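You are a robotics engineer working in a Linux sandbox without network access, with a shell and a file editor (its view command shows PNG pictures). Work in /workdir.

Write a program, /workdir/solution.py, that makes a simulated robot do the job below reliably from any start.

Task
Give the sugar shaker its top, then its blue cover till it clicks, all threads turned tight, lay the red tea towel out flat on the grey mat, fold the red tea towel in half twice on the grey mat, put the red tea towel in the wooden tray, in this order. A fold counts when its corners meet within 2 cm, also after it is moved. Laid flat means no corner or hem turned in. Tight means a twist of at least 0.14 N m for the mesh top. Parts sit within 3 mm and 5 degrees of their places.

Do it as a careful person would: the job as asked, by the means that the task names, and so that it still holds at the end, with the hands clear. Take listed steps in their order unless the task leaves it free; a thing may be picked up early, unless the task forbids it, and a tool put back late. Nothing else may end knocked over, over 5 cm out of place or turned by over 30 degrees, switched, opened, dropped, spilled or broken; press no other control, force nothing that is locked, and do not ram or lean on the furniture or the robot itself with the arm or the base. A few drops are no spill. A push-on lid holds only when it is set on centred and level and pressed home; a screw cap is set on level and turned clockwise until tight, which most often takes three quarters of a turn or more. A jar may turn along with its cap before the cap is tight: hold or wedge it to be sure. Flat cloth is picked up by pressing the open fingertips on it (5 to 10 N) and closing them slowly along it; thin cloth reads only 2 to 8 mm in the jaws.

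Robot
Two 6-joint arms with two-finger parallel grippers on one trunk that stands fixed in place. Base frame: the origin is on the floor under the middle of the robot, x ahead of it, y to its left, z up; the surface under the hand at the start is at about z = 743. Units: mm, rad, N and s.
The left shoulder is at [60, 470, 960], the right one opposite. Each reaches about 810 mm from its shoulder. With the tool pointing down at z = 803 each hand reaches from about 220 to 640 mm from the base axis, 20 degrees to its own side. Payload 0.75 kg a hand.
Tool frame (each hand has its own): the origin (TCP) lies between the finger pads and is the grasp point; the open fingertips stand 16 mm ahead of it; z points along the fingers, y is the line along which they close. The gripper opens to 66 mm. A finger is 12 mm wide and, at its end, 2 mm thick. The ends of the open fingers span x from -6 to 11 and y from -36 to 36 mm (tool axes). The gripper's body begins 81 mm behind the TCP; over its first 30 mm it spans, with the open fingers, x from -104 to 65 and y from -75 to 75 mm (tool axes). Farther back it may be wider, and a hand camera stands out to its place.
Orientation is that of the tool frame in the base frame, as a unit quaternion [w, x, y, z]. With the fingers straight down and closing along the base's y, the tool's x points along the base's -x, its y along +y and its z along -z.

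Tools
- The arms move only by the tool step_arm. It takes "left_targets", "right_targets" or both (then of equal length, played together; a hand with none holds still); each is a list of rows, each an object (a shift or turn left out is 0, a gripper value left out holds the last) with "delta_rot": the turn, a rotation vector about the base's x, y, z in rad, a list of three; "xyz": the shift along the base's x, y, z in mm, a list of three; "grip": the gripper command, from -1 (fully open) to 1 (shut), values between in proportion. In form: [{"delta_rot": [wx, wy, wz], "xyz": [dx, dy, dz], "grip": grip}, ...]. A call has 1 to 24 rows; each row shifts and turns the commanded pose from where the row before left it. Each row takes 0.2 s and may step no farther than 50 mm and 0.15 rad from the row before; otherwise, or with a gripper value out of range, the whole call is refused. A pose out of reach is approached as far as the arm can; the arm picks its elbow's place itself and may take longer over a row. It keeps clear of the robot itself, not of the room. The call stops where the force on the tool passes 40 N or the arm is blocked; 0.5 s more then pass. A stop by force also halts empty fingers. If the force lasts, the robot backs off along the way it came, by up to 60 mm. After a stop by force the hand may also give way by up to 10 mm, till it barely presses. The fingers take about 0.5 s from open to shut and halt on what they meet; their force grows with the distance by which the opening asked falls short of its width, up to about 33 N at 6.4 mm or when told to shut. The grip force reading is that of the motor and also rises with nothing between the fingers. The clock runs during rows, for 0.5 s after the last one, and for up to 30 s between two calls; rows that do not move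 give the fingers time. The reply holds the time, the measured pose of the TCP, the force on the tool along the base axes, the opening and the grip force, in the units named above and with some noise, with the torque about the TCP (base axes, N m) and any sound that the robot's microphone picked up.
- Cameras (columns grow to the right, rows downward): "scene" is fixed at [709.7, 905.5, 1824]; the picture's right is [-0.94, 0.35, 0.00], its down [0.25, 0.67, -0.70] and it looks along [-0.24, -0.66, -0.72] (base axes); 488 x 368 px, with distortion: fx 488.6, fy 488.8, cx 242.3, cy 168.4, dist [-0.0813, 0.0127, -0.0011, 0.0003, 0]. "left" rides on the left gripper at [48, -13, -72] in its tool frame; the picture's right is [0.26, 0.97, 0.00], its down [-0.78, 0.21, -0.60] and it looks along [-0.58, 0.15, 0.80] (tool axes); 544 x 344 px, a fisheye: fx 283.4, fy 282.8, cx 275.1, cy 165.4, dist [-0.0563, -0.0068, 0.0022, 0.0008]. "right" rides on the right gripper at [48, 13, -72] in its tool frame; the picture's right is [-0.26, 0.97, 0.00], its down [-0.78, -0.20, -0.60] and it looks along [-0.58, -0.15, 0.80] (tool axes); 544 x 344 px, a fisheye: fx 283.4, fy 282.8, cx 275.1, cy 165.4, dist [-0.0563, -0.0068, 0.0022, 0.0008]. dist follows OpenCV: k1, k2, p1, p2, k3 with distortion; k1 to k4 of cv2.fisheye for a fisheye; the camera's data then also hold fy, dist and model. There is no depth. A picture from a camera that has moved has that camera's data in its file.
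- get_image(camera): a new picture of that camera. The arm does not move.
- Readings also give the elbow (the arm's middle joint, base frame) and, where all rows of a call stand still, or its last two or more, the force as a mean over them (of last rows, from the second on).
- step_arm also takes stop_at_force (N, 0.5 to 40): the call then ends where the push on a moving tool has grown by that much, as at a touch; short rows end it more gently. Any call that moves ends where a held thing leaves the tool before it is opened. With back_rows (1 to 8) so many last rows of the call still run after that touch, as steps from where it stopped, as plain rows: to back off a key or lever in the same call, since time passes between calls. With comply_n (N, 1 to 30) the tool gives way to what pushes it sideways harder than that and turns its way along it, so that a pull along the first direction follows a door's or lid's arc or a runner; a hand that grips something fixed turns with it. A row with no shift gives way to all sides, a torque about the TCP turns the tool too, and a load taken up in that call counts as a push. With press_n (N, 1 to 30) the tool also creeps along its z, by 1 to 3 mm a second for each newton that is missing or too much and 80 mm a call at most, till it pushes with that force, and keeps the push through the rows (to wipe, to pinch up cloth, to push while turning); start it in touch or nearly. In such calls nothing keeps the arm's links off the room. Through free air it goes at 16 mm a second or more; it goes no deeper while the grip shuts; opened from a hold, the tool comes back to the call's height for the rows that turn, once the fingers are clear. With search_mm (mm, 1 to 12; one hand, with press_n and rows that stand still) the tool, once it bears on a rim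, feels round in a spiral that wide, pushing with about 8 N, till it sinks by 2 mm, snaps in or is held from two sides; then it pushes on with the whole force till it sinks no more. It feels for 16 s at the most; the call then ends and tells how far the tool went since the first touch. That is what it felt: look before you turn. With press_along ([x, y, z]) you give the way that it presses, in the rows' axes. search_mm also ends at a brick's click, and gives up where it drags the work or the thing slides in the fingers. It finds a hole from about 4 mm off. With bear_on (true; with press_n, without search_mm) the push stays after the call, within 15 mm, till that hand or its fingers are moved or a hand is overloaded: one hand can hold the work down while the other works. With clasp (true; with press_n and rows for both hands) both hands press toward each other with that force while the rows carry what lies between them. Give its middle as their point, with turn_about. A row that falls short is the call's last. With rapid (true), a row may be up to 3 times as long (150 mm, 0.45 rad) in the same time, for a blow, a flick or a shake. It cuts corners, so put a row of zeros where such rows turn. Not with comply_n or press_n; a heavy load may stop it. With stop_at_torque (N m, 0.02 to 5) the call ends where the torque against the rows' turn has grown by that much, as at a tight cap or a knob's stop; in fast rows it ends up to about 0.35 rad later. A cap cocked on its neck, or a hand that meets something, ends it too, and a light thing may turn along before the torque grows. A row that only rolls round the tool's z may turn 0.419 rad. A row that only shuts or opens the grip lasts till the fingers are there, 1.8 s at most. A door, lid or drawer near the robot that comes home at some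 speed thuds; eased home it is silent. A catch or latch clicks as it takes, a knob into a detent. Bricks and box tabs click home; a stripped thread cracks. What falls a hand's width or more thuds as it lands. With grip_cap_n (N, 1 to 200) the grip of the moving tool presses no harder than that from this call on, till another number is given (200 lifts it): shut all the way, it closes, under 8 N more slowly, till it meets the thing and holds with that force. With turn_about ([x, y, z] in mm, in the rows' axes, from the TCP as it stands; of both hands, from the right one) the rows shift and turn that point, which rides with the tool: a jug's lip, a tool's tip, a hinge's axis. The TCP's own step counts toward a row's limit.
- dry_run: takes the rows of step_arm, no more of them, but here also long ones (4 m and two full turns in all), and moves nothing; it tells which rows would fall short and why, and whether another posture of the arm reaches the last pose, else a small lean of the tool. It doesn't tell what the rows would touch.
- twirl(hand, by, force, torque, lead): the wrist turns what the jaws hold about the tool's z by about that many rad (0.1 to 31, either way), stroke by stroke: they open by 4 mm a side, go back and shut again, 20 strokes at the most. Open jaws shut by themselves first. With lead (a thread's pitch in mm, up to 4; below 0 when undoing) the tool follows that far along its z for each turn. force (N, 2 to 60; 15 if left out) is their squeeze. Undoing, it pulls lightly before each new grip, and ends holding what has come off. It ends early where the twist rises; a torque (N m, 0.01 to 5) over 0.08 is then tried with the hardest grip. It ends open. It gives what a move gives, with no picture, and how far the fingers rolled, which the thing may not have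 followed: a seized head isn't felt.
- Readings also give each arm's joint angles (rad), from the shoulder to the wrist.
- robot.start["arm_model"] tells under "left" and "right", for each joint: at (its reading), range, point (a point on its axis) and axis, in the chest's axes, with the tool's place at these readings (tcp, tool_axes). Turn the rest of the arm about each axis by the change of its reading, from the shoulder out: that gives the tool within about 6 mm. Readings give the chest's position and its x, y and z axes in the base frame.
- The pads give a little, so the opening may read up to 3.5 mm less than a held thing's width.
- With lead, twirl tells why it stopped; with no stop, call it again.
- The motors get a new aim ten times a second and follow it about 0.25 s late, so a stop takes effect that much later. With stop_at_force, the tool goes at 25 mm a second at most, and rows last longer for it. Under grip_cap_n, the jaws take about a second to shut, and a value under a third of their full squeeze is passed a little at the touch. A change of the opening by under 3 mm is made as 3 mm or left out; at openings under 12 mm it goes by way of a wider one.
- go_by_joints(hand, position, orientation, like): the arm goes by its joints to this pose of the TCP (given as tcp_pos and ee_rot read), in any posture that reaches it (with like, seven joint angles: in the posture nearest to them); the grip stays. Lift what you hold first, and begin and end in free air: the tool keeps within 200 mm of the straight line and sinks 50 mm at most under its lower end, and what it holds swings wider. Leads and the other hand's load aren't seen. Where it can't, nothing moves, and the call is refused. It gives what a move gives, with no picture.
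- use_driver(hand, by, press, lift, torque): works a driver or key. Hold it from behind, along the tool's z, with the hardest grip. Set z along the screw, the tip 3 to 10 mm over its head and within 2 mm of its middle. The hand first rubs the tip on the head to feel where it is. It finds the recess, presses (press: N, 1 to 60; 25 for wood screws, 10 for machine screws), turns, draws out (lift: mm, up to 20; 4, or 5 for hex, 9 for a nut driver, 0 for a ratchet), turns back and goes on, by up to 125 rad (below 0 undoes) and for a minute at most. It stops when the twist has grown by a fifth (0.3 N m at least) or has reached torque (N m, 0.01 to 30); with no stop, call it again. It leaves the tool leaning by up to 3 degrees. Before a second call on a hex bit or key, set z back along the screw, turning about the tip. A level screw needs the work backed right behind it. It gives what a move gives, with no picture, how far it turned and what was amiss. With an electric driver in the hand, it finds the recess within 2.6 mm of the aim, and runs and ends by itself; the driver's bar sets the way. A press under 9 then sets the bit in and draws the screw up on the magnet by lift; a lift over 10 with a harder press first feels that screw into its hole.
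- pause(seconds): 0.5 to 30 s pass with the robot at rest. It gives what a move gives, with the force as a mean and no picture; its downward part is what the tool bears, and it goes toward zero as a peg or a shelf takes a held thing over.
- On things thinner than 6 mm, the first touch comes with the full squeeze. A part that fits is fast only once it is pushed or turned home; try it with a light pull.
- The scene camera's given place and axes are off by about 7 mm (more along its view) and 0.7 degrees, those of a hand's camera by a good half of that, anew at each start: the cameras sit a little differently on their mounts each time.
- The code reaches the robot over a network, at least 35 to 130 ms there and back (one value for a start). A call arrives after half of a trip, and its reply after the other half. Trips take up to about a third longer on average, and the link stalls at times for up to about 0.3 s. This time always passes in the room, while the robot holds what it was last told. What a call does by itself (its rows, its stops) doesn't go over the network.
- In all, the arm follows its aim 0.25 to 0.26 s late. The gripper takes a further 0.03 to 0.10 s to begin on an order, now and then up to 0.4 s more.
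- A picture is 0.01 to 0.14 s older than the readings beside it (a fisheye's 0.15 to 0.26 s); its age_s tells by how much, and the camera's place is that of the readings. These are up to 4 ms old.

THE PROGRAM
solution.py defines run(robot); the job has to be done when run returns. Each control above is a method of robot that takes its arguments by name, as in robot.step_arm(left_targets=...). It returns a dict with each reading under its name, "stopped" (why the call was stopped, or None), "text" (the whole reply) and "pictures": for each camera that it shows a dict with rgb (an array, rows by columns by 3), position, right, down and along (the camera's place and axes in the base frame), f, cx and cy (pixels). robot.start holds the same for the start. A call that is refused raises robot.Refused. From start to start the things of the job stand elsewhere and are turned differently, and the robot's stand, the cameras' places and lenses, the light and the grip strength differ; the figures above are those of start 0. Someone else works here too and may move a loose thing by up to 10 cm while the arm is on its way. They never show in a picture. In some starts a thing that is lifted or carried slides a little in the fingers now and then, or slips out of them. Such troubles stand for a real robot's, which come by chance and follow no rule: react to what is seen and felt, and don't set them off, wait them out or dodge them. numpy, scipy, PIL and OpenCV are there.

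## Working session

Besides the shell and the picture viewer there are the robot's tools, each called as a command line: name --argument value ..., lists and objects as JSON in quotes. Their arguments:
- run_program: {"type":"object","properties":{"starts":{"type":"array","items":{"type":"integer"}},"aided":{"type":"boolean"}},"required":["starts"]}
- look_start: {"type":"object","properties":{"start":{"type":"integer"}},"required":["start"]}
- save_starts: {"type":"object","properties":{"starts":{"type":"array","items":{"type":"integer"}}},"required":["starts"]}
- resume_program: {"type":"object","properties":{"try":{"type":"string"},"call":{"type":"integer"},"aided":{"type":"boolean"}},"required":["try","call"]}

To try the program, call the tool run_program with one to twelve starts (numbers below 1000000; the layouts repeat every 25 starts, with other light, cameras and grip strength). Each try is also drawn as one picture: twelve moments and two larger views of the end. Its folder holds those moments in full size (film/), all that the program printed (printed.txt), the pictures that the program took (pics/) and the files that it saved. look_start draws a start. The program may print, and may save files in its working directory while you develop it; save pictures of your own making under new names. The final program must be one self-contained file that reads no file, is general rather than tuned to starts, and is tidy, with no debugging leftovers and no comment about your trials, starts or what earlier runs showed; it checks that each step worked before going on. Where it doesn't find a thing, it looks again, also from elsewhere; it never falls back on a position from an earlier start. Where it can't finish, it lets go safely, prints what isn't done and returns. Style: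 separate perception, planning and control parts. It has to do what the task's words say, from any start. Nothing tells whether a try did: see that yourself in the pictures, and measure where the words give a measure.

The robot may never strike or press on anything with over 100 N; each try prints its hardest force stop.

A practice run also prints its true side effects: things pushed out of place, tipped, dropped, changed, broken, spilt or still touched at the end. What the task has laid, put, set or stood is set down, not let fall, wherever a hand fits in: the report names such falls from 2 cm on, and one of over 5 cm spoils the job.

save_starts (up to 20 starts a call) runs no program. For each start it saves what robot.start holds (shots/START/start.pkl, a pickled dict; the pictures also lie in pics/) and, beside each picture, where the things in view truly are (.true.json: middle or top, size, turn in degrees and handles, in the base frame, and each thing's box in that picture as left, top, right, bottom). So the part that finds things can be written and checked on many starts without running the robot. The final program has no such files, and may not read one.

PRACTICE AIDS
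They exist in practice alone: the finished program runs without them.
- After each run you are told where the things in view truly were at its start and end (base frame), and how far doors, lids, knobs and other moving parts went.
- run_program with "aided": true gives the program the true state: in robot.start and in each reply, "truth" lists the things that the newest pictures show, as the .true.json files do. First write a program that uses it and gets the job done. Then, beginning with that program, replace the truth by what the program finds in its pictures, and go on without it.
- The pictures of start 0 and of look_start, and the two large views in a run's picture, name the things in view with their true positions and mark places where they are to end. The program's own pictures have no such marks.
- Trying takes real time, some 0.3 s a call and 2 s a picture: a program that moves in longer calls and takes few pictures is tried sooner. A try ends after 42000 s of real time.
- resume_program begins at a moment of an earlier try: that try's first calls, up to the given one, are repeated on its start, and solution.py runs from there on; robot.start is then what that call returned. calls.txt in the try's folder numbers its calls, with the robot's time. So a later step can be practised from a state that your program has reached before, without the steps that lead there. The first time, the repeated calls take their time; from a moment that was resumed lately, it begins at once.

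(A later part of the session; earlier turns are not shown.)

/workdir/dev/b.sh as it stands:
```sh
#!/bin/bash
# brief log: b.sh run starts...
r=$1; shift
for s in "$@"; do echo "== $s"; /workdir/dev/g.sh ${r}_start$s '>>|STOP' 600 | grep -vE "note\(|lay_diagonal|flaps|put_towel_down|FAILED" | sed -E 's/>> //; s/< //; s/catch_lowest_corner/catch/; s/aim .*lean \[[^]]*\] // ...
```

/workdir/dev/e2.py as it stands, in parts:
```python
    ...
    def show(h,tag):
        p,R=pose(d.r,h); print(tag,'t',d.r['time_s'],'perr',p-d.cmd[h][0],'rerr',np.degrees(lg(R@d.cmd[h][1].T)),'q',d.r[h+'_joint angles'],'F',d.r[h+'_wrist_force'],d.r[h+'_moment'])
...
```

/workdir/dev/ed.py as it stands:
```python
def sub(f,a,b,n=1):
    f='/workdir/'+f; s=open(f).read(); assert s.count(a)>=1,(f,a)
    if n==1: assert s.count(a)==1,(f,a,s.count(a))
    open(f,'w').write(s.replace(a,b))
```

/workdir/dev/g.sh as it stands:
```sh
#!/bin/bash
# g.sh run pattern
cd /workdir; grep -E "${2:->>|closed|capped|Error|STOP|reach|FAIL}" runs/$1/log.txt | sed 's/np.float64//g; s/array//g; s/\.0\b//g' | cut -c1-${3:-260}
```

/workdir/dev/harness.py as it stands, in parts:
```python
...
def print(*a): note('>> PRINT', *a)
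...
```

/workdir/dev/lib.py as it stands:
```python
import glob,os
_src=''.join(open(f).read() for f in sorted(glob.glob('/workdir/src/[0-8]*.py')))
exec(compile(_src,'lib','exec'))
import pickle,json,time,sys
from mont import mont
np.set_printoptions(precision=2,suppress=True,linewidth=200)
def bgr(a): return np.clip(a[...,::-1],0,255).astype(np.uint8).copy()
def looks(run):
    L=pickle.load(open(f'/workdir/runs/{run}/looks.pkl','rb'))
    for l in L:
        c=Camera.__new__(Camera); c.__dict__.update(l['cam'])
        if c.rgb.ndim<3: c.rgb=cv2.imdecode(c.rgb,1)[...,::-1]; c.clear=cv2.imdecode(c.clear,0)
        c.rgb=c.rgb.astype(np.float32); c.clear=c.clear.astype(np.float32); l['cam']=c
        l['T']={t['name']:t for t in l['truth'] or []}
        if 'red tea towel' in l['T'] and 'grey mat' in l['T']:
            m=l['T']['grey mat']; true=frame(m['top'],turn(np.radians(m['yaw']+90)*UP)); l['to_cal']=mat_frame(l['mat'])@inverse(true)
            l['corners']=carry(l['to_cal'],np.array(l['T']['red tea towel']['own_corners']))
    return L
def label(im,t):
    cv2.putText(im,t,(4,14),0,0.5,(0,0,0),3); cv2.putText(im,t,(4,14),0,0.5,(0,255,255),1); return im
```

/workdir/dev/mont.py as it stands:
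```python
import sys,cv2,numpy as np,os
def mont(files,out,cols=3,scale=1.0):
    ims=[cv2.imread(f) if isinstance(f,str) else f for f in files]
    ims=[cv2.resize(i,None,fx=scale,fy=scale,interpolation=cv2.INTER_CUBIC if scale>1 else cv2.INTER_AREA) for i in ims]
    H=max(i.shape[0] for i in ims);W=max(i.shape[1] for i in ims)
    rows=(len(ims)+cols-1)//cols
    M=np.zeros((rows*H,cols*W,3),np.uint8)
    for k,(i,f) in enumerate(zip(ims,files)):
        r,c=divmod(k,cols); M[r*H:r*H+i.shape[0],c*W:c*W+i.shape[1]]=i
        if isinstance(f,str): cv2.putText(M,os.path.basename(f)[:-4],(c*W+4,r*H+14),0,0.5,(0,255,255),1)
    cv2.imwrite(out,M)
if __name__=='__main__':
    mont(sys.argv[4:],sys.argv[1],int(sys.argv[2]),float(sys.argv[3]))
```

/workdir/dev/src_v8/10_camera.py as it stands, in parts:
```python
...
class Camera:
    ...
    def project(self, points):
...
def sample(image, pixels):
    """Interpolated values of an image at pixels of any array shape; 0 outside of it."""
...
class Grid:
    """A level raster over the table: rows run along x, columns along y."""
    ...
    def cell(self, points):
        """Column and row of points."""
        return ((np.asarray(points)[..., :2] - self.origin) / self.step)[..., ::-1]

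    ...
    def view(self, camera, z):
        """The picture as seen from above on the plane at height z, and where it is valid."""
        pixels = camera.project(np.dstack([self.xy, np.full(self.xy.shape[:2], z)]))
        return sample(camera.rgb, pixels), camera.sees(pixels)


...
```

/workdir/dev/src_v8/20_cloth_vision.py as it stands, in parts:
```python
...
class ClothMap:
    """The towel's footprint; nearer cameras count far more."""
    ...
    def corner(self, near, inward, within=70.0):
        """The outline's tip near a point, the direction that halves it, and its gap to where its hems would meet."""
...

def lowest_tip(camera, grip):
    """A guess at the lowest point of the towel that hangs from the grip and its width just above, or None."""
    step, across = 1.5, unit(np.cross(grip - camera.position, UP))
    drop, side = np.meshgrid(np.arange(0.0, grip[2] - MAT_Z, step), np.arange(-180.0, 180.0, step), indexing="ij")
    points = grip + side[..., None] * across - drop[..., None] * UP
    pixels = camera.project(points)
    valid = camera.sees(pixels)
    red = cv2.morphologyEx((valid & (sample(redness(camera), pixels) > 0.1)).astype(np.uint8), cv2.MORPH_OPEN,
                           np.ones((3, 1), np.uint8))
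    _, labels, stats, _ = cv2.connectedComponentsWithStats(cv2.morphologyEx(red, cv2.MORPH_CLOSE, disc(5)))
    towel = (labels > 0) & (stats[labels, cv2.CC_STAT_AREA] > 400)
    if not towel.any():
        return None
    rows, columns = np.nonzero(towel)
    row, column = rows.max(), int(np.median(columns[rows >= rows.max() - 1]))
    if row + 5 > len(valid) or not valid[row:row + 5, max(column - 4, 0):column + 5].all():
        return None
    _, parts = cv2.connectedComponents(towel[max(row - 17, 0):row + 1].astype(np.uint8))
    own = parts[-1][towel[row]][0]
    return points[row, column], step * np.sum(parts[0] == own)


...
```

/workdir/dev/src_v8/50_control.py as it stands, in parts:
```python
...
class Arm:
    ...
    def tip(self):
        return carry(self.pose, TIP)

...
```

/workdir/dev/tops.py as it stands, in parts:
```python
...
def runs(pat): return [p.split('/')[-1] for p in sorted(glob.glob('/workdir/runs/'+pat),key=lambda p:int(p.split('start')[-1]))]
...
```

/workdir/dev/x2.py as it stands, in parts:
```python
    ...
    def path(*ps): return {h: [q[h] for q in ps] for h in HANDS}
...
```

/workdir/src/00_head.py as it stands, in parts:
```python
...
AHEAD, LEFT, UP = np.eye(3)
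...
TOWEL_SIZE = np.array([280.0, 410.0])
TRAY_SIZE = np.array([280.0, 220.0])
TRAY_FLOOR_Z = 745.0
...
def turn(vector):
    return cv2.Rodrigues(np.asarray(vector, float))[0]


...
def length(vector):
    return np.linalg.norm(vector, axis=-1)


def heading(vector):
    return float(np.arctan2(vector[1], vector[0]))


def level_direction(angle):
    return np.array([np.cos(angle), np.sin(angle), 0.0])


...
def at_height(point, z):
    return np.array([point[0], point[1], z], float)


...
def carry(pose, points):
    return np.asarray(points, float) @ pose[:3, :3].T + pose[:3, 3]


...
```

```bash
cd /workdir && for s in 151 152 153 154 155 157 158 159 160 162; do echo "== $s $(dev/g.sh 064_start$s 'pinch True' 400 | sed -E 's/aim .*lean \[[^]]*\] //; s/tip\[[^]]*\] //g' | tail -2 | head -1 | sed 's/.*True//')"; dev/g.sh 064_start$s 'LAYERS' | grep -v 'pinned b.*[0-9]{3}\]\]' | sed -E 's/.*LAYERS //; s/, /,/g; s/ w .*//; s/bottom //; s/ top//' | awk '/^s/{ if ($0 !~ /s pinned|s down|-25/) printf "%s | ", $0} /^t grip/{printf "\n   "} /^t/{sub(/ \[[-0-9,]+\] /," "); sub(/^t\([^)]*\)/,""); if ($0 !~ /lifted/) printf "%s ", $0}'; echo; dev/g.sh 064_start$s '>> (before|after)' | sed 's/.*>>//; s/, /,/g' | tr '\n' ' '; echo; done; W=150 dev/b.sh 064 156 161 151 153 | grep -v LAYERS; python3 dev/facestat.py 064 | cut -c1-16 | tr '\n' ' '
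```

```text
== 151  l:w3.1 c2@20 r:w2.4 c1@17
s(45,70,2) [449,88,745] [[73,-151,12],[84,-128,0]] | s(77,45,8) [449,88,745] [[28,-40,13],[34,-26,0]] | s(89,32,8) [448,87,745] [[-8,-32,28],[-1,-17,31]] | s unpinned [448,89,745] [[-8,-9,17],[-2,5,4]] | s released [448,91,745] [[-9,-7,17],[-2,6,5]] | 

== 152  l:w1.5 c2@31 r:w2.6 c1@19
s(45,105,-3) [445,96,744] [[45,-157,0],[43,-153,0]] | s(77,55,8) [445,96,744] [[34,-33,0],[31,-31,0]] | s(89,32,8) [445,96,744] [[4,-15,20],[6,-23,8]] | s unpinned [443,98,744] [[2,-1,4],[4,0,2]] | s released [444,99,744] [[3,-1,4],[5,0,2]] | 
   t gripped [[1,-5,4],[4,0,3]]  [[-1,-6,4],[2,-1,4]]  [[0,-2,10],[2,3,6]]  [[-1,-3,5],[0,1,4]]  [[-1,-2,5],[1,1,3]] t down [[-1,-1,5],[1,2,3]] t released [[-1,0,5],[1,2,3]] 
 before stroke [[351,-390,752],[349,-388,750],[351,-389,748],[351,-389,746]]  after  stroke [[345,-382,752],[342,-380,750],[344,-381,748],[344,-381,746]] 
== 153  l:w2.3 c2@20 r:w2.5 c1@10
s(45,70,2) [445,96,750] [[82,-145,-6],[90,-157,-4]] | s(77,45,8) [445,96,750] [[34,-27,-6],[40,-29,-2]] | s(89,32,8) [445,96,750] [[-7,-17,26],[-5,-18,32]] | s unpinned [446,98,748] [[-6,-1,3],[0,0,7]] | s released [449,98,748] [[-5,1,3],[0,3,7]] | 
   t gripped [[-6,1,3],[-1,0,7]]  [[-9,-3,4],[-6,-3,7]]  [[-12,-6,12],[-9,-5,18]]  [[-13,-8,3],[-12,-8,6]]  [[-14,-7,3],[-12,-6,6]] t down [[-14,-6,3],[-13,-5,6]] t released [[-14,-6,3],[-13,-5,6]] 
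 before stroke [[357,-379,753],[356,-378,756],[353,-363,746],[353,-366,754]]  after  stroke [[348,-373,753],[348,-372,756],[344,-357,746],[344,-359,754]] 
== 154  l:w1.7 c2@33 r:w2 c1@15
s(45,105,-3) [447,96,744] [[40,-138,0],[50,-132,0]] | s(77,55,8) [447,96,744] [[22,-48,0],[31,-36,0]] | s(89,32,8) [447,96,744] [[-6,-19,2],[-4,-19,16]] | s unpinned [447,97,744] [[-6,-19,2],[-2,-5,6]] | s released [447,97,744] [[-6,-18,2],[-3,0,6]] | 
   t gripped [[-4,-19,2],[-4,0,6]]  [[-5,-19,2],[-4,0,6]]  [[-6,-7,22],[-3,7,22]]  [[-6,-18,2],[-8,1,6]]  [[-8,-16,2],[-8,2,6]] t down [[-8,-16,2],[-8,2,6]] t up [[-5,-18,2],[-8,1,6]] t down again [[-8,-17,3],[-7,2,6]] t released [[-8,-18,3],[-7,2,6]] 
 before stroke [[376,-385,753],[394,-392,750],[380,-379,748],[380,-378,746]]  after  stroke [[366,-375,753],[384,-383,750],[372,-371,748],[372,-370,746]] 
== 155  l:w0.8 c2@24 r:w2.4 c1@13
s(45,70,2) [447,98,744] [[71,-167,2],[78,-133,0]] | s(77,45,8) [447,98,744] [[37,-34,1],[28,-21,0]] | s(89,32,8) [447,98,744] [[-7,-21,38],[-15,-16,34]] | s unpinned [446,100,744] [[-1,-2,6],[-11,8,4]] | s released [448,98,744] [[-2,6,6],[-12,14,4]] | 
   t gripped [[-5,3,6],[-14,13,4]]  [[-7,0,6],[-14,12,4]]  [[-10,0,17],[-18,13,7]]  [[-12,-3,6],[-17,11,8]]  [[-12,-3,6],[-18,11,8]] t down [[-12,-2,6],[-18,11,8]] t up [[-12,-3,6],[-18,10,8]] t down again [[-13,-1,6],[-18,11,8]] t released [[-13,-1,6],[-18,11,8]] 
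 before stroke [[359,-376,753],[346,-377,754],[363,-362,747],[361,-364,746]]  after  stroke [[351,-367,753],[338,-369,754],[355,-354,747],[353,-356,746]] 
== 157  l:w2.6 c3@19 r:w1.5 c0@25
s(45,70,2) [454,98,744] [[82,-129,0],[85,-152,0]] | s(89,32,8) [454,98,744] [[-15,-15,38],[-8,-18,38]] | s unpinned [455,98,745] [[-10,5,4],[-3,1,4]] | s released [456,98,745] [[-11,7,3],[-4,4,3]] | 
   t gripped [[-13,5,3],[-7,2,4]]  [[-14,2,4],[-9,-1,4]]  [[-14,1,4],[-11,0,6]]  [[-15,1,3],[-12,-1,4]]  [[-15,-1,3],[-11,-1,4]] t down [[-16,0,3],[-12,-1,4]] t released [[-15,0,3],[-12,-1,4]] 
 before stroke [[307,-412,750],[308,-409,751],[307,-397,746],[306,-397,748]]  after  stroke [[296,-408,750],[301,-406,751],[295,-393,746],[294,-393,748]] 
== 158  l:w2.2 c3@21 r:w2 c0@20
s(45,105,-3) [449,96,744] [[46,-132,0],[48,-112,0]] | s(77,55,8) [449,96,744] [[31,-33,0],[29,-28,0]] | s(89,32,8) [450,96,744] [[-10,-19,40],[-13,-16,40]] | s unpinned [450,96,745] [[-3,3,3],[-7,7,2]] | s released [451,98,745] [[-3,5,2],[-6,8,2]] | 
   t gripped [[-6,3,3],[-8,6,2]]  [[-7,3,3],[-9,5,2]]  [[-6,4,8],[-7,6,6]]  [[-7,3,3],[-9,4,2]]  [[-7,4,3],[-8,5,2]] t down [[-8,3,3],[-9,4,2]] t up [[-7,3,3],[-10,4,2]] t down again [[-8,3,3],[-9,5,2]] t released [[-7,3,3],[-9,5,2]] 
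 before stroke [[315,-390,749],[317,-388,750],[321,-381,746],[320,-381,748]]  after  stroke [[305,-382,749],[307,-381,750],[310,-374,746],[310,-373,748]] 
== 159  l:w2.2 c3@19 r:w1.8 c0@17
s(45,70,2) [453,95,745] [[85,-143,-1],[86,-155,-1]] | s(77,45,8) [453,95,745] [[34,-24,-1],[38,-33,0]] | s(89,32,8) [453,95,745] [[-3,-14,7],[-2,-18,18]] | s unpinned [453,95,745] [[-5,-2,2],[-3,-3,4]] | s released [455,95,745] [[-6,3,3],[-3,2,4]] | 
   t gripped [[-8,4,3],[-6,2,4]]  [[-7,3,3],[-6,2,4]]  [[-8,4,2],[-6,0,6]]  [[-10,3,3],[-9,-1,5]]  [[-10,4,3],[-8,-1,5]] t down [[-10,3,3],[-8,-1,4]] t up [[-10,2,3],[-8,0,5]] t down again [[-9,3,3],[-9,0,5]] t released [[-10,3,3],[-9,0,5]] 
 before stroke [[338,-366,750],[341,-365,752],[343,-357,746],[342,-356,748]]  after  stroke [[330,-359,750],[333,-359,752],[334,-351,746],[334,-350,748]] 
== 160  l:w2 c2@19 r:w2.4 c1@13
s(45,105,-3) [450,96,744] [[45,-130,0],[44,-128,0]] | s(77,55,8) [450,96,744] [[30,-28,0],[23,-20,0]] | s(89,32,8) [450,96,744] [[-3,-15,12],[-8,-15,4]] | s unpinned [450,97,744] [[-2,-10,4],[-8,-14,2]] | s released [451,96,744] [[-7,1,2],[-9,-12,2]] | 
   t gripped [[-8,-2,4],[-8,-12,2]]  [[-9,-4,4],[-9,-12,2]]  [[-12,6,12],[-14,7,4]]  [[-13,-3,8],[-15,5,4]]  [[-14,-2,6],[-16,5,4]] t down [[-14,-2,6],[-16,5,4]] t released [[-14,-2,6],[-15,5,4]] 
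 before stroke [[361,-377,753],[354,-376,750],[366,-362,747],[363,-363,746]]  after  stroke [[350,-367,754],[345,-366,751],[357,-355,748],[355,-355,746]] 
== 162  l:w2.4 c3@19 r:w1.6 c0@16
s(45,105,-3) [454,85,745] [[52,-122,-1],[45,-107,-1]] | s(77,55,8) [454,85,744] [[33,-29,0],[29,-21,0]] | s(89,32,8) [453,85,744] [[3,-16,26],[0,-10,24]] | s unpinned [454,85,745] [[-1,4,4],[-2,8,2]] | s released [454,87,745] [[-1,9,5],[-3,12,1]] | 
   t gripped [[-2,9,4],[-4,12,1]]  [[-2,8,4],[-4,12,1]]  [[-6,3,10],[-7,7,4]]  [[-6,5,4],[-7,9,2]]  [[-6,5,4],[-7,9,2]] t down [[-5,5,4],[-6,9,2]] t up [[-4,6,4],[-6,10,2]] t down again [[-4,8,4],[-6,10,2]] t released [[-5,8,4],[-7,11,2]] 
 before stroke [[340,-321,749],[343,-319,751],[353,-315,746],[350,-315,748]]  after  stroke [[335,-314,749],[338,-312,751],[348,-308,746],[345,-308,748]] 
== 156
39 pinch True l:w3.4 c0@76
58 catch span 346 l:w3.2 c2@79 r:w0.9 c0@58
== 161
39 pinch True l:w4.3 c0@75
58 catch span 309 l:w3.9 c2@79 r:w1.6 c0@27
80 catch span 477 l:w0.8 c2@29 r:w1.2 c0@29
== 151
39 pinch True l:w6.1 c0@73
59 catch span 324 l:w3.4 c2@54 r:w1.7 c0@22
82 catch span 471 l:w1.7 c2@35 r:w1.7 c0@20
100 pinch True l:w2.7 c3@20 r:w1.7 c0@19
108 lay_by_hem 1
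116 SURVEY miss 28 dent 33 [0,0,4,2] [[275,252],[371,411]] [251,413,267,346] top 764 open 0.92 spread 492.3
122 stretch_diagonal 
129 SURVEY miss 24 dent 23 [2,1,5,5] [[273,282],[367,397]] [282,400,263,337] top 758 open 0.92 spread 469.7
138 stretch_diagonal 
145 SURVEY miss 26 dent 18 [1,5,4,3] [[287,282],[377,404]] [283,407,269,365] top 761 open 0.96 spread 506.7
152 stretch_diagonal 
159 SURVEY miss 22 dent 23 [6,1,4,4] [[283,280],[370,395]] [281,397,264,355] top 759 open 0.93 spread 471.5
167 pinch True l:w3.1 c2@20 r:w2.4 c1@17
174 lay_by_hem -1
181 SURVEY miss 11 dent 9 [4,2,5,3] [[279,278],[414,394]] [278,396,284,413] top 754 open 0.97 spread 498.8
187 stretch_diagonal 
194 SURVEY miss 7 dent 8 [5,3,5,3] [[282,281],[416,401]] [282,403,286,415] top 752 open 0.98 spread 504
194 smooth_towel FLAT
203 pinch True l:w2.7 c3@122 r:w2.4 c1@122
208 fold_lengthwise STRIP [35,384,3,404] top 807 open 0.47 spread 405.2
219 pin_end [421.  73. 751.][35,383,3,406] top 807 open 0.48 spread 406.3
== 153
39 pinch True l:w4.2 c0@65
58 catch span 309 l:w3.4 c2@78 r:w1.7 c0@28
82 catch span 480 l:w2 c2@27 r:w1.6 c0@23
100 pinch True l:w2 c3@14 r:w1.6 c0@21
108 lay_by_hem 1
116 SURVEY miss 34 dent 36 [21,1,2,2] [[267,246],[369,413]] [244,415,264,379] top 774 open 0.91 spread 492.7
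124 pinch True l:w2.3 c2@20 r:w2.5 c1@10
131 lay_by_hem -1
138 SURVEY miss 14 dent 13 [6,1,7,4] [[269,255],[403,402]] [238,403,270,407] top 762 open 0.95 spread 481.8
144 stretch_diagonal 
151 SURVEY miss 6 dent 7 [9,3,2,1] [[281,282],[410,405]] [284,407,282,413] top 750 open 0.96 spread 506
151 smooth_towel FLAT
160    . STOP (left hand): the held thing left the tool; the commanded pose is now the measured one
164 pinch True l:w2.5 c3@122 r:w2.9 c1@123
168 fold_lengthwise STRIP [6,416,9,414] top 766 open 0.49 spread 418.1
178 pin_end [417.  83. 751.][6,415,12,411] top 764 open 0.5 spread 415.2
212 SURVEY  [4,2,2,4] [[145,149],[214,208]] [7,12,9,5] top 759 open 0.26 spread 11.7
217 find_tray [ 421. -447.] 0 true [ 420.1 -447.6] 1
227 shovel_corner w3.5 [6,11,8,5] top 767 open 0.25 spread 11.2
247 find_tray [ 421. -447.] 0 true [ 420.1 -447.6] 1
251 SURVEY  [2,4,21,17] [[210,207],[144,128]] [3,18,9,14] top 766 open 0.27 spread 18.3
251 check_tray DONE
251 before stroke [[357,-379,753],[356,-378,756],[353,-363,746],[353,-366,754]]
258 after  stroke [[348,-373,753],[348,-372,756],[344,-357,746],[344,-359,754]]
A 064_start152   A 064_start154   A 064_start155   A 064_start160   B 064_start151   B 064_start153   B 064_start157   B 064_start158   B 064_start159   B 064_start161   B 064_start162   
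```

```bash
cd /workdir && for s in 156 161; do dev/g.sh 064_start$s '\. step_arm' 330 | tail -14 | sed -E 's/F\[[^]]*\] M\[[^]]*\]//g; s/ +\. step_arm//' | cut -c1-200; echo; done; cd dev; python3 tops.py 4 1.3 '064_start151:0,1,2,3' '063_start143:0,1,2,3' '063_start149:0,1,2' '064_start153:0'
```

```text
[50 78s]  [7, 7] 5.9s l p[367.2, -3.6, 1223.5]  w3.2 g31 r p[483.2, -127.1, 904.2]  w66 g0.2 
[52 80s]  [9, 9] 6.9s l p[367.3, -4.3, 1223.4]  w3.2 g31.2 r p[434.2, -139.4, 923.7]  w66 g0.1 
[54 81s]  [3] 3.8s r p[405.1, -83.7, 895.2]  w66 g0.1 
[55 83s]  [8] 6.8s r p[406.5, 45.9, 892.4]  w66 g0.1 
[56 85s]  [1] 3.8s r p[406.7, 45.9, 892.3]  w0.9 g30.8 
[59 89s]  [13, 13] 13.4s l p[391.3, 126.6, 1119.1]  w3.4 g30.9 r p[392.6, -130.5, 1116.9]  w0.9 g30.8 
[60 90s]  [1] 4.0s l p[391.9, 127, 1119.2]  w65.6 g0 
[61 92s]  [6] 4.7s l p[395.5, 305.7, 1093.9]  w65.6 g0 
[62 96s]  [18] 12.2s r p[392.5, -13.9, 1299.9]  w0.3 g31.6 
[63 97s]  [1] 2.2s l p[395.3, 306.5, 1093.9]  w65.6 g0.1 
[64 100s]  [15, 15] 9.9s l p[478.1, 154, 872.1]  w65.6 g0.1 r p[390.5, -12.8, 1302.4]  w0.3 g31.2 
[66 103s]  [8, 8] 5.6s l p[502.9, 198.2, 860.1]  w65.6 g0.1 r p[390.7, -12.6, 1303.1]  w0.3 g31.3 
[68 106s]  [12, 12] 8.1s l p[406.4, 222.8, 890.1]  w65.6 g0 r p[379.4, -10.1, 1306.1]  w0.2 g31.1 
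[70 109s]  [12, 12] 7.4s l p[368.4, 243.4, 875.3]  w65.6 g0.1 r p[375.8, -4.9, 1310.3]  w0 g31 

[75 114s]  [3] 4.3s l p[408.3, 90.9, 873.7]  w65.5 g0 
[76 116s]  [8] 7.8s l p[413.4, -37.5, 875.8]  w65.5 g0.1 
[77 117s]  [3] 4.3s l p[409, -37.7, 871.8]  w65.5 g0 
[78 119s]  [1] 5.5s l p[408.8, -37.6, 871.5]  w0.8 g21.6 
[81 124s]  [19, 19] 16.1s l p[385.1, 183.3, 1114.9]  w0.8 g21.3 r p[391.1, -185.2, 1114.1]  w1.2 g33.2 
[82 127s]  [10, 10] 9.2s l p[588.7, 232, 1028.3]  w0.8 g21.3 r p[594.3, -219.3, 1032]  w1.2 g33.4 
[83 131s]  [18, 18] 13.8s l p[284.2, 231.1, 774.6]  w0.8 g20.9 r p[286.6, -221.3, 777.3]  w1.2 g32.9 
[85 132s]  [1] 3.5s r p[286.1, -220.9, 777.2]  w43.7 g0 
[86 134s]  [4] 3.9s r p[290, -221.2, 856.5]  w43.7 g0 
[87 136s]  [9] 6.0s r p[361.8, -43.9, 964.1]  w65.5 g0 
[89 138s]  [6] 5.5s l p[281.8, 227.1, 974.5]  w0.8 g21.1 
[90 139s]  [1] 1.9s r p[361.8, -43.9, 964.1]  w65.5 g0 
[91 142s]  [9] 6.3s r p[390.2, -309.9, 1079.8]  w65.5 g0.1 
[92 146s]  [18] 11.9s l p[388.7, 19.6, 1306.8]  w0 g19.3 
```

View /workdir/view/a.png

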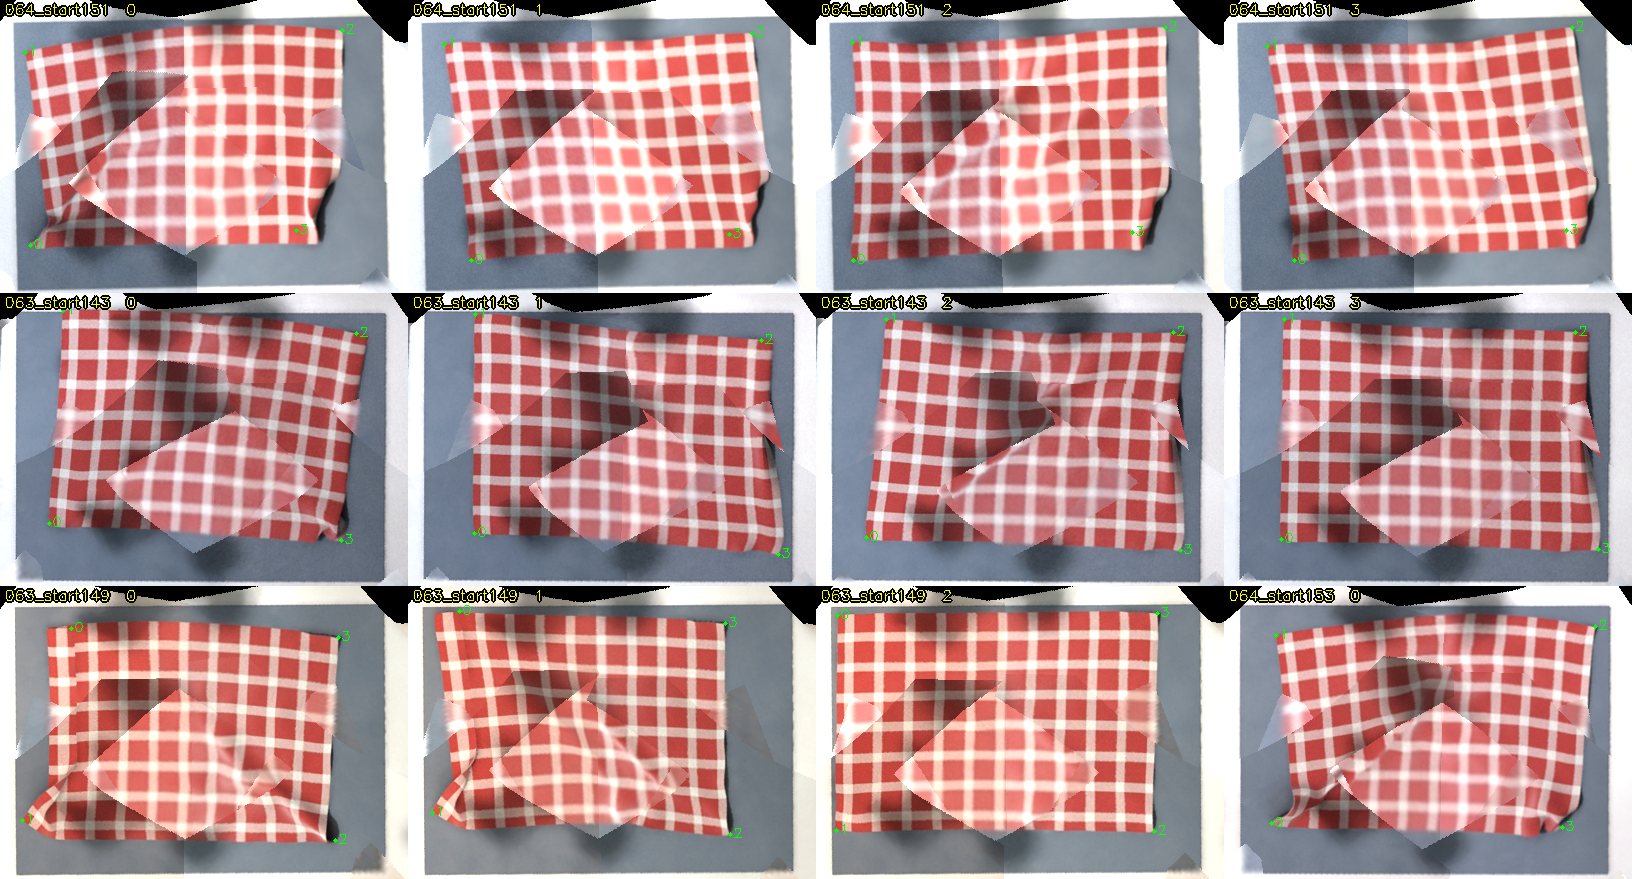

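```bash
cd /workdir && cat > dev/laystat.py <<'E'
import re,glob,sys
for r in sys.argv[1:]:
  out=[]
  for f in sorted(glob.glob(f'/workdir/runs/{r}_*/log.txt')):
    s='';face=None;fl=None
    for l in open(f):
        if '>>' not in l: continue
        m=re.search(r"flaps (\{.*\})",l)
        if m: fl=eval(m.group(1))
        if 'catch_lowest_corner span' in l: s+='c'
        if '< lay_by_hem' in l and 'FAILED' not in l:
            if fl: s+='A' if fl['left']>fl['right'] else 'B'; fl=None
            else: s+='N' if '-1' in l.split('lay_by_hem')[1] else 'F'
        if '< stretch_diagonal' in l: s+='s'
        if '< free_corner' in l: s+='e'
        if 'FLAT' in l: s+='='
        if 'Setback' in l or ('FAILED' in l and not s.endswith('!')): s+='' if s.endswith('!') else '!'
        m=re.search(r'SURVEY  .*spread ([\d.]+)',l)
        if m: s+=f'({float(m.group(1)):.0f})'
        if 'DONE' in l: s+='.'
    out.append(f.split('start')[1].split('/')[0]+':'+s)
  print(r,'  '.join(out))
E
python3 dev/laystat.py 057 060 061 062 063 064
```

```text
057 12:ccc  13:cc!(320)!(317)cc=  15:cc=(16)(13).  16:cc=(12)(17).  17:cc!cc  19:cc!  2:cccc  21:cc=(14)!cc  22:cc=(12)(8).  24:cccc=  5:cc=(17)(10).  9:cc=(11)(6).
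060 100:ccBsNsFs=(30)(24)!cccAsNs  101:!ccAss=(17)(11).  103:!  104:ccBsNsNsNsc!ccAsss=  106:c!cccAs=(10)(12).  107:ccA=(16)(13).  108:ccAs=(22)(9).  110:ccANsssFNccBFccA!  111:ccBs=(10)(7).  113:!ccBNsNsssF=(20)(18)!cc  114:!  123:cccAs=(11)(8).
061 125:ccA  126:ccB  127:ccA  128:ccccc  129:ccA  130:ccA  131:ccA  132:ccB  133:c!  134:ccA
062 12:ccAFs=(22)(25)!  126:ccBs=(33)(11).  128:ccc(432)B(421)F  132:cc  135:ccAFs=(17)(19).  136:cccss=(19)  137:ccs=(86)(80).  138:ccAs=(15)(11).  15:c!  16:ccsB=(12)(14).  19:ccsBNN  21:cccsss=(7)(5).
063 139:ccAs=(70)(73).  140:ccAs=(12)(10).  141:ccA=(22)(12).  142:cccBsNs=(17)(14).  143:ccBsssNsss=(14)(14).  144:ccB=(18)(20).  145:ccA=(19)(23).  146:ccB=(13)(25).  147:ccA=(12)(11).  148:cccBs=(12)(10).  149:ccAss=(14)(9)!ccA=  150:ccB=(46)(26).
064 151:ccBsssNs=  152:ccAs=(8)(6).  153:ccBNs=(12)(18).  154:ccAss=(20)(20).  155:ccAs=(21)(24).  156:c!  157:ccBs=(13)(16).  158:ccBs=(11)(11).  159:ccBF=(8)(11).  160:ccAs=(15)(18).  161:cc  162:ccBs=(14)(15).
```

```bash
cd /workdir/dev && python3 - <<'E'
from lib import *
ims=[]
for s in (151,152,154,155,157,160,162,153):
    L=looks(f'064_start{s}')
    for l in [l for l in L if l['tag']=='stack'][:3]:
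        U=l['cam'].project(l['corners']); c=U.mean(0); k=3
        M=np.array([[k,0,200-k*c[0]],[0,k,130-k*c[1]]]); im=cv2.warpAffine(bgr(l['cam'].rgb*1.15),M,(400,260),flags=cv2.INTER_CUBIC)
        for j,u in enumerate(U*k+M[:,2]): cv2.circle(im,tuple(u.round().astype(int)),1,(0,255,0),-1)
        ims.append(label(im,f"{s}"))
mont(ims,'/workdir/view/a.png',3,1.0)
E
```

```text
(no output)
```

View /workdir/view/a.png

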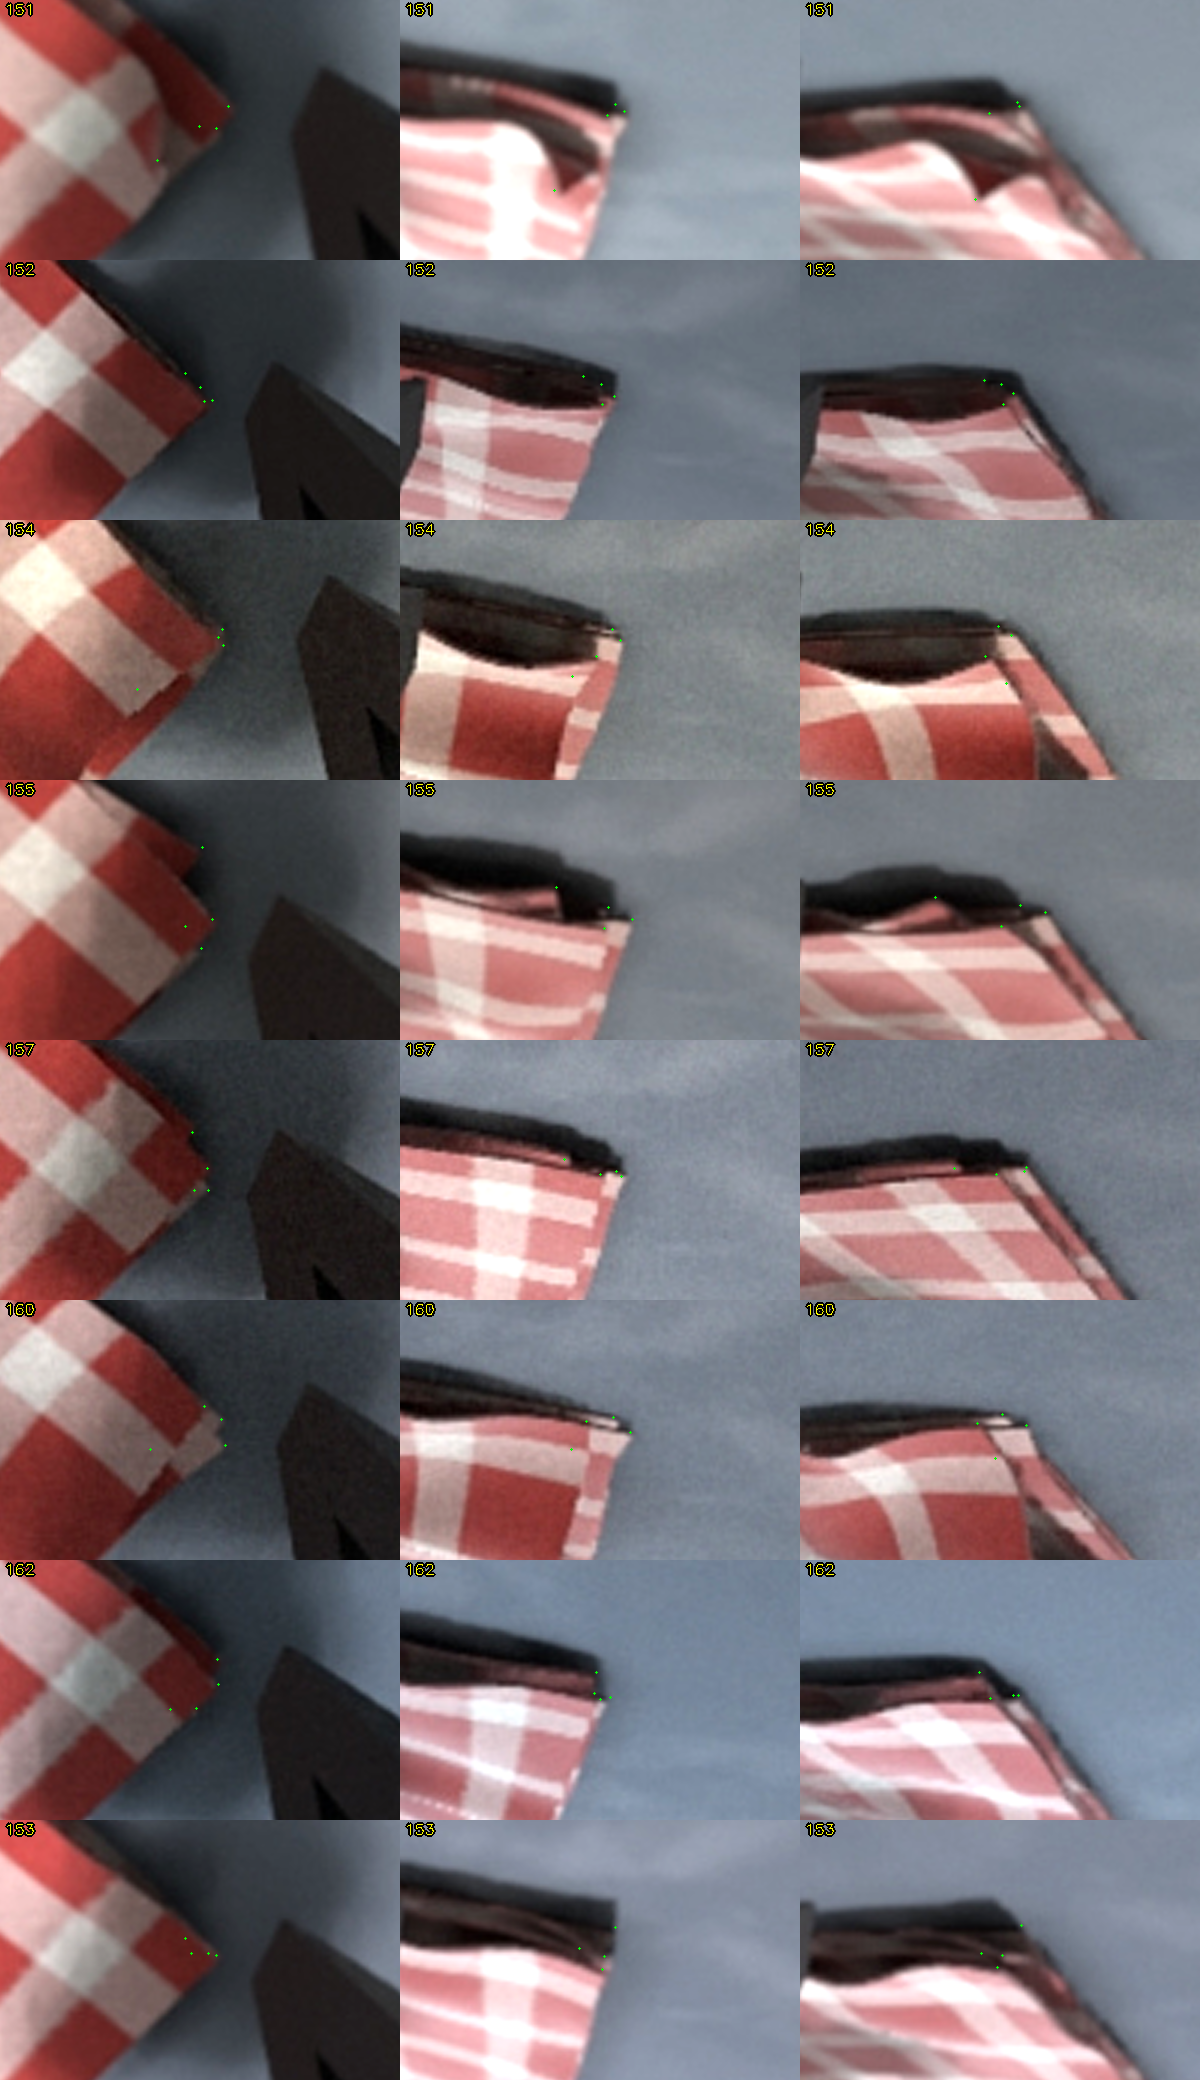

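```bash
cd /workdir && cp -r src dev/src_v9 && cat src/10_camera.py | sed -n 1,150p
```

```text
# ======================================================================================
# Perception: cameras and pictures
# ======================================================================================

class Camera:
    """One picture together with the lens and the place it was taken from."""

    def __init__(self, picture):
        self.rgb = np.asarray(picture["rgb"], np.float32)
        axes = np.array([picture["right"], picture["down"], picture["along"]]).T
        self.pose = frame(picture["position"], Rotation.from_matrix(axes).as_matrix())
        self.focal = np.array([picture["f"], picture.get("fy", picture["f"])])
        self.centre = np.array([picture["cx"], picture["cy"]])
        self.dist = np.array(picture.get("dist", np.zeros(5)), float)
        self.fisheye = picture.get("model") == "fisheye"
        self.clear = np.ones(self.rgb.shape[:2], np.float32)

    @property
    def position(self):
        return self.pose[:3, 3]

    def placed(self, pose):
        camera = copy.copy(self)
        camera.pose = pose
        return camera

    def _fisheye_gain(self, angle):
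        square, k = np.minimum(angle * angle, 2.6), self.dist
        return 1 + square * (k[0] + square * (k[1] + square * (k[2] + square * k[3])))

    def _radial_terms(self, xy):
        x, y, k = xy[..., 0], xy[..., 1], self.dist
        square = np.minimum(x * x + y * y, 2.0)
        gain = 1 + square * (k[0] + square * (k[1] + square * k[4]))
        skew = np.stack([2 * k[2] * x * y + k[3] * (square + 2 * x * x),
                         k[2] * (square + 2 * y * y) + 2 * k[3] * x * y], -1)
        return gain[..., None], skew

    def project(self, points):
        local = (np.asarray(points, float) - self.position) @ self.pose[:3, :3]
        if self.fisheye:
            radius = np.hypot(local[..., 0], local[..., 1]) + 1e-9
            angle = np.arctan2(radius, local[..., 2])
            xy = local[..., :2] * (angle * self._fisheye_gain(angle) / radius)[..., None]
        else:
            xy = local[..., :2] / np.maximum(local[..., 2:], 1.0)
            gain, skew = self._radial_terms(xy)
            xy = xy * gain + skew
        return xy * self.focal + self.centre

    def rays(self, pixels):
        bent = (np.asarray(pixels, float) - self.centre) / self.focal
        if self.fisheye:
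            radius = angle = length(bent) + 1e-9
            for _ in range(6):
                angle = radius / self._fisheye_gain(angle)
            local = np.concatenate([bent * (np.sin(angle) / radius)[..., None], np.cos(angle)[..., None]], -1)
        else:
            xy = bent
            for _ in range(6):
                gain, skew = self._radial_terms(xy)
                xy = (bent - skew) / gain
            local = unit(np.concatenate([xy, np.ones_like(xy[..., :1])], -1))
        return local @ self.pose[:3, :3].T

    def on_plane(self, pixels, z):
        rays = self.rays(pixels)
        return self.position + rays * ((z - self.position[2]) / np.minimum(rays[..., 2], -1e-3))[..., None]

    def sees(self, pixels):
        """Whether these pixels lie in the picture and are not hidden by the robot."""
        return sample(self.clear, pixels) > 0.99

    def mask(self, points):
        """Marks what the hull of these points hides."""
        pixels = np.clip(self.project(points), -3000, 3000).astype(np.int32)
        self.clear = cv2.fillPoly(self.clear.copy(), [cv2.convexHull(pixels)], 0.0)

    def mask_fingers(self, tool, opening):
        """Marks the lens's dark rim and the fingers of the tool that carries this camera."""
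        self.clear = cv2.circle(np.zeros_like(self.clear), tuple(self.centre.astype(int).tolist()),
                                int(0.95 * self.focal[0]), 1.0, -1)
        edges = np.vstack([np.linspace(a, b, 5) for a, b in itertools.combinations(FINGER_HULL, 2)])
        for side in (1, -1):
            self.mask(carry(tool, (edges + [0, opening / 2, 0]) * [1, side, 1]))

    def mask_balls(self, centres, radii):
        for centre, radius in zip(centres, radii):
            sight = unit(centre - self.position)
            if sight @ self.pose[:3, 2] > 0.2:
                across = radius * unit(np.cross(sight, [0.01, 0.02, 1.0]))
                self.mask([centre + turn(sight * angle) @ across for angle in np.arange(0, 6.2, 0.52)])


def disc(radius):
    return cv2.getStructuringElement(cv2.MORPH_ELLIPSE, (2 * int(radius) + 1,) * 2)


def sample(image, pixels):
    """Interpolated values of an image at pixels of any array shape; 0 outside of it."""
    pixels = np.asarray(pixels, np.float32)
    flat = np.clip(pixels.reshape(-1, 2), -9, 9999)
    padded = np.vstack([flat, np.zeros((-len(flat) % 512 or (0 if len(flat) else 512), 2), np.float32)])
    values = cv2.remap(image, padded.reshape(-1, 512, 2), None, cv2.INTER_LINEAR)
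    return values.reshape(len(padded), -1)[:len(flat)].reshape(pixels.shape[:-1] + image.shape[2:])


class Grid:
    """A level raster over the table: rows run along x, columns along y."""

    def __init__(self, area, step):
        self.origin, self.step = np.array([area[0], area[2]]), step
        self.xy = np.stack(np.meshgrid(np.arange(area[0], area[1], step), np.arange(area[2], area[3], step),
                                       indexing="ij"), -1)

    def cell(self, points):
        """Column and row of points."""
        return ((np.asarray(points)[..., :2] - self.origin) / self.step)[..., ::-1]

    def place(self, cells):
        return np.asarray(cells, float)[..., ::-1] * self.step + self.origin

    def view(self, camera, z):
        """The picture as seen from above on the plane at height z, and where it is valid."""
        pixels = camera.project(np.dstack([self.xy, np.full(self.xy.shape[:2], z)]))
        return sample(camera.rgb, pixels), camera.sees(pixels)


def table_white(camera):
    """The colour in which this picture shows the bare table."""
    colours, valid = Grid(TABLE_AREA, 8.0).view(camera, TABLE_Z)
    colours = colours[valid]
    if len(colours) < 20:
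        return np.full(3, 200.0)
    level = colours.min(1)
    return np.maximum(np.median(colours[level >= np.percentile(level, 80)], axis=0), 30.0)


def peak_offsets(scores):
    """For each row, the interpolated index of its highest score, and that score."""
    rows = np.arange(len(scores))
    best = np.clip(scores.argmax(1), 1, scores.shape[1] - 2)
    before, peak, after = scores[rows, best - 1], scores[rows, best], scores[rows, best + 1]
    return best + np.clip(0.5 * (before - after) / np.minimum(before - 2 * peak + after, -1e-6), -0.5, 0.5), peak


def picture_normals(camera, points, tangents, outward):
    """Pixels of outline points and the outline's outward normals in the picture."""
    pixels = camera.project(points)
```

```bash
cd /workdir && python3 - <<'E'
import sys; sys.path.insert(0,'dev')
from ed import sub
sub('src/00_head.py','TRAY_SIZE =','PLAID_PERIOD = 46.0\nTRAY_SIZE =')
sub('src/20_cloth_vision.py','def lowest_tip(camera, grip):','''def top_corner(camera, stack, z):
    """Where the uppermost layer's corner lies in a stack of corners, by the plaid; None if that does not show."""
    def plaid(depths):
        return np.exp(-((depths % PLAID_PERIOD - PLAID_PERIOD / 2) / 8.0) ** 4)

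    pattern = np.add.outer(*[plaid(np.arange(2.0, 56.0))] * 2).astype(np.float32)
    depths, best = np.mgrid[-8.0:90.0, -8.0:90.0].transpose(1, 2, 0), (0.5, None)
    for twist in np.radians(np.arange(-14, 15, 2)):
        axes = turn((heading(stack.inward) - np.pi / 4 + twist) * UP)[:, :2].T
        shade = np.log(sample(camera.rgb[..., 1], camera.project(at_height(stack.tip, z) + depths @ axes)) + 10)
        _, score, _, (column, row) = cv2.minMaxLoc(cv2.matchTemplate(shade, pattern, cv2.TM_CCOEFF_NORMED))
        if score > best[0]:
            best = score, stack.tip + (depths[row, column] - 2) @ axes[:, :2]
    return best[1]


def corner_gap(cloth, stack, z):
    """How far apart those corners of a stack lie that show from above."""
    top = top_corner(cloth.cameras[0], stack, z)
    if top is None:
        return np.inf
    close = cloth.outline[length(cloth.outline - stack.tip) < 50]
    tips = np.array([top] + [close[np.argmin(close @ level_direction(heading(stack.inward) + side)[:2])] for side in (-0.4, 0, 0.4)])
    return length(tips[:, None] - tips).max()


def lowest_tip(camera, grip):''')
E
cat > dev/v41.py <<'E'
from lib import *
from tops import runs
ims=[]
for run in sum([runs(p) for p in sys.argv[2:]],[]):
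    L=looks(run); prev=None
    for i,l in enumerate(L):
        ok=l['tag']==sys.argv[1] and (prev!=l['tag'] if l['tag']!='survey' else prev=='survey' and l['T']['red tea towel']['lies_open']<0.35); prev=l['tag']
        if not ok: continue
        c=l['corners']; cen=carry(l['to_cal'],np.array(l['T']['red tea towel']['centre'],float)); z=min(c[:,2].min(),746)+5
        cloth=ClothMap([l['cam']],z)
        try: st=cloth.corner(np.median(c,0),cen-np.median(c,0))
        except Failure: continue
        t=top_corner(l['cam'],st,z+2); g=corner_gap(cloth,st,z+2); true=length(c[:,None]-c).max()
        G=Grid((st.tip[0]-70,st.tip[0]+70,st.tip[1]-90,st.tip[1]+30),0.6); im=bgr(G.view(l['cam'],z)[0]*1.15)
        for u in G.cell(c): cv2.circle(im,tuple(u.round().astype(int)),1,(0,255,0),-1)
        if t is not None: cv2.circle(im,tuple(G.cell(t).round().astype(int)),3,(255,0,0),1)
        cv2.circle(im,tuple(G.cell(st.tip).round().astype(int)),3,(0,255,255),1)
        ims.append(label(im,f"{run[-3:]} {g:.0f}/{true:.0f} b{st.bluntness:.0f}"))
mont(ims,'/workdir/view/a.png',8,1.0)
E
cd dev; python3 v41.py survey '063*' '064*'
```

```text
(no output)
```

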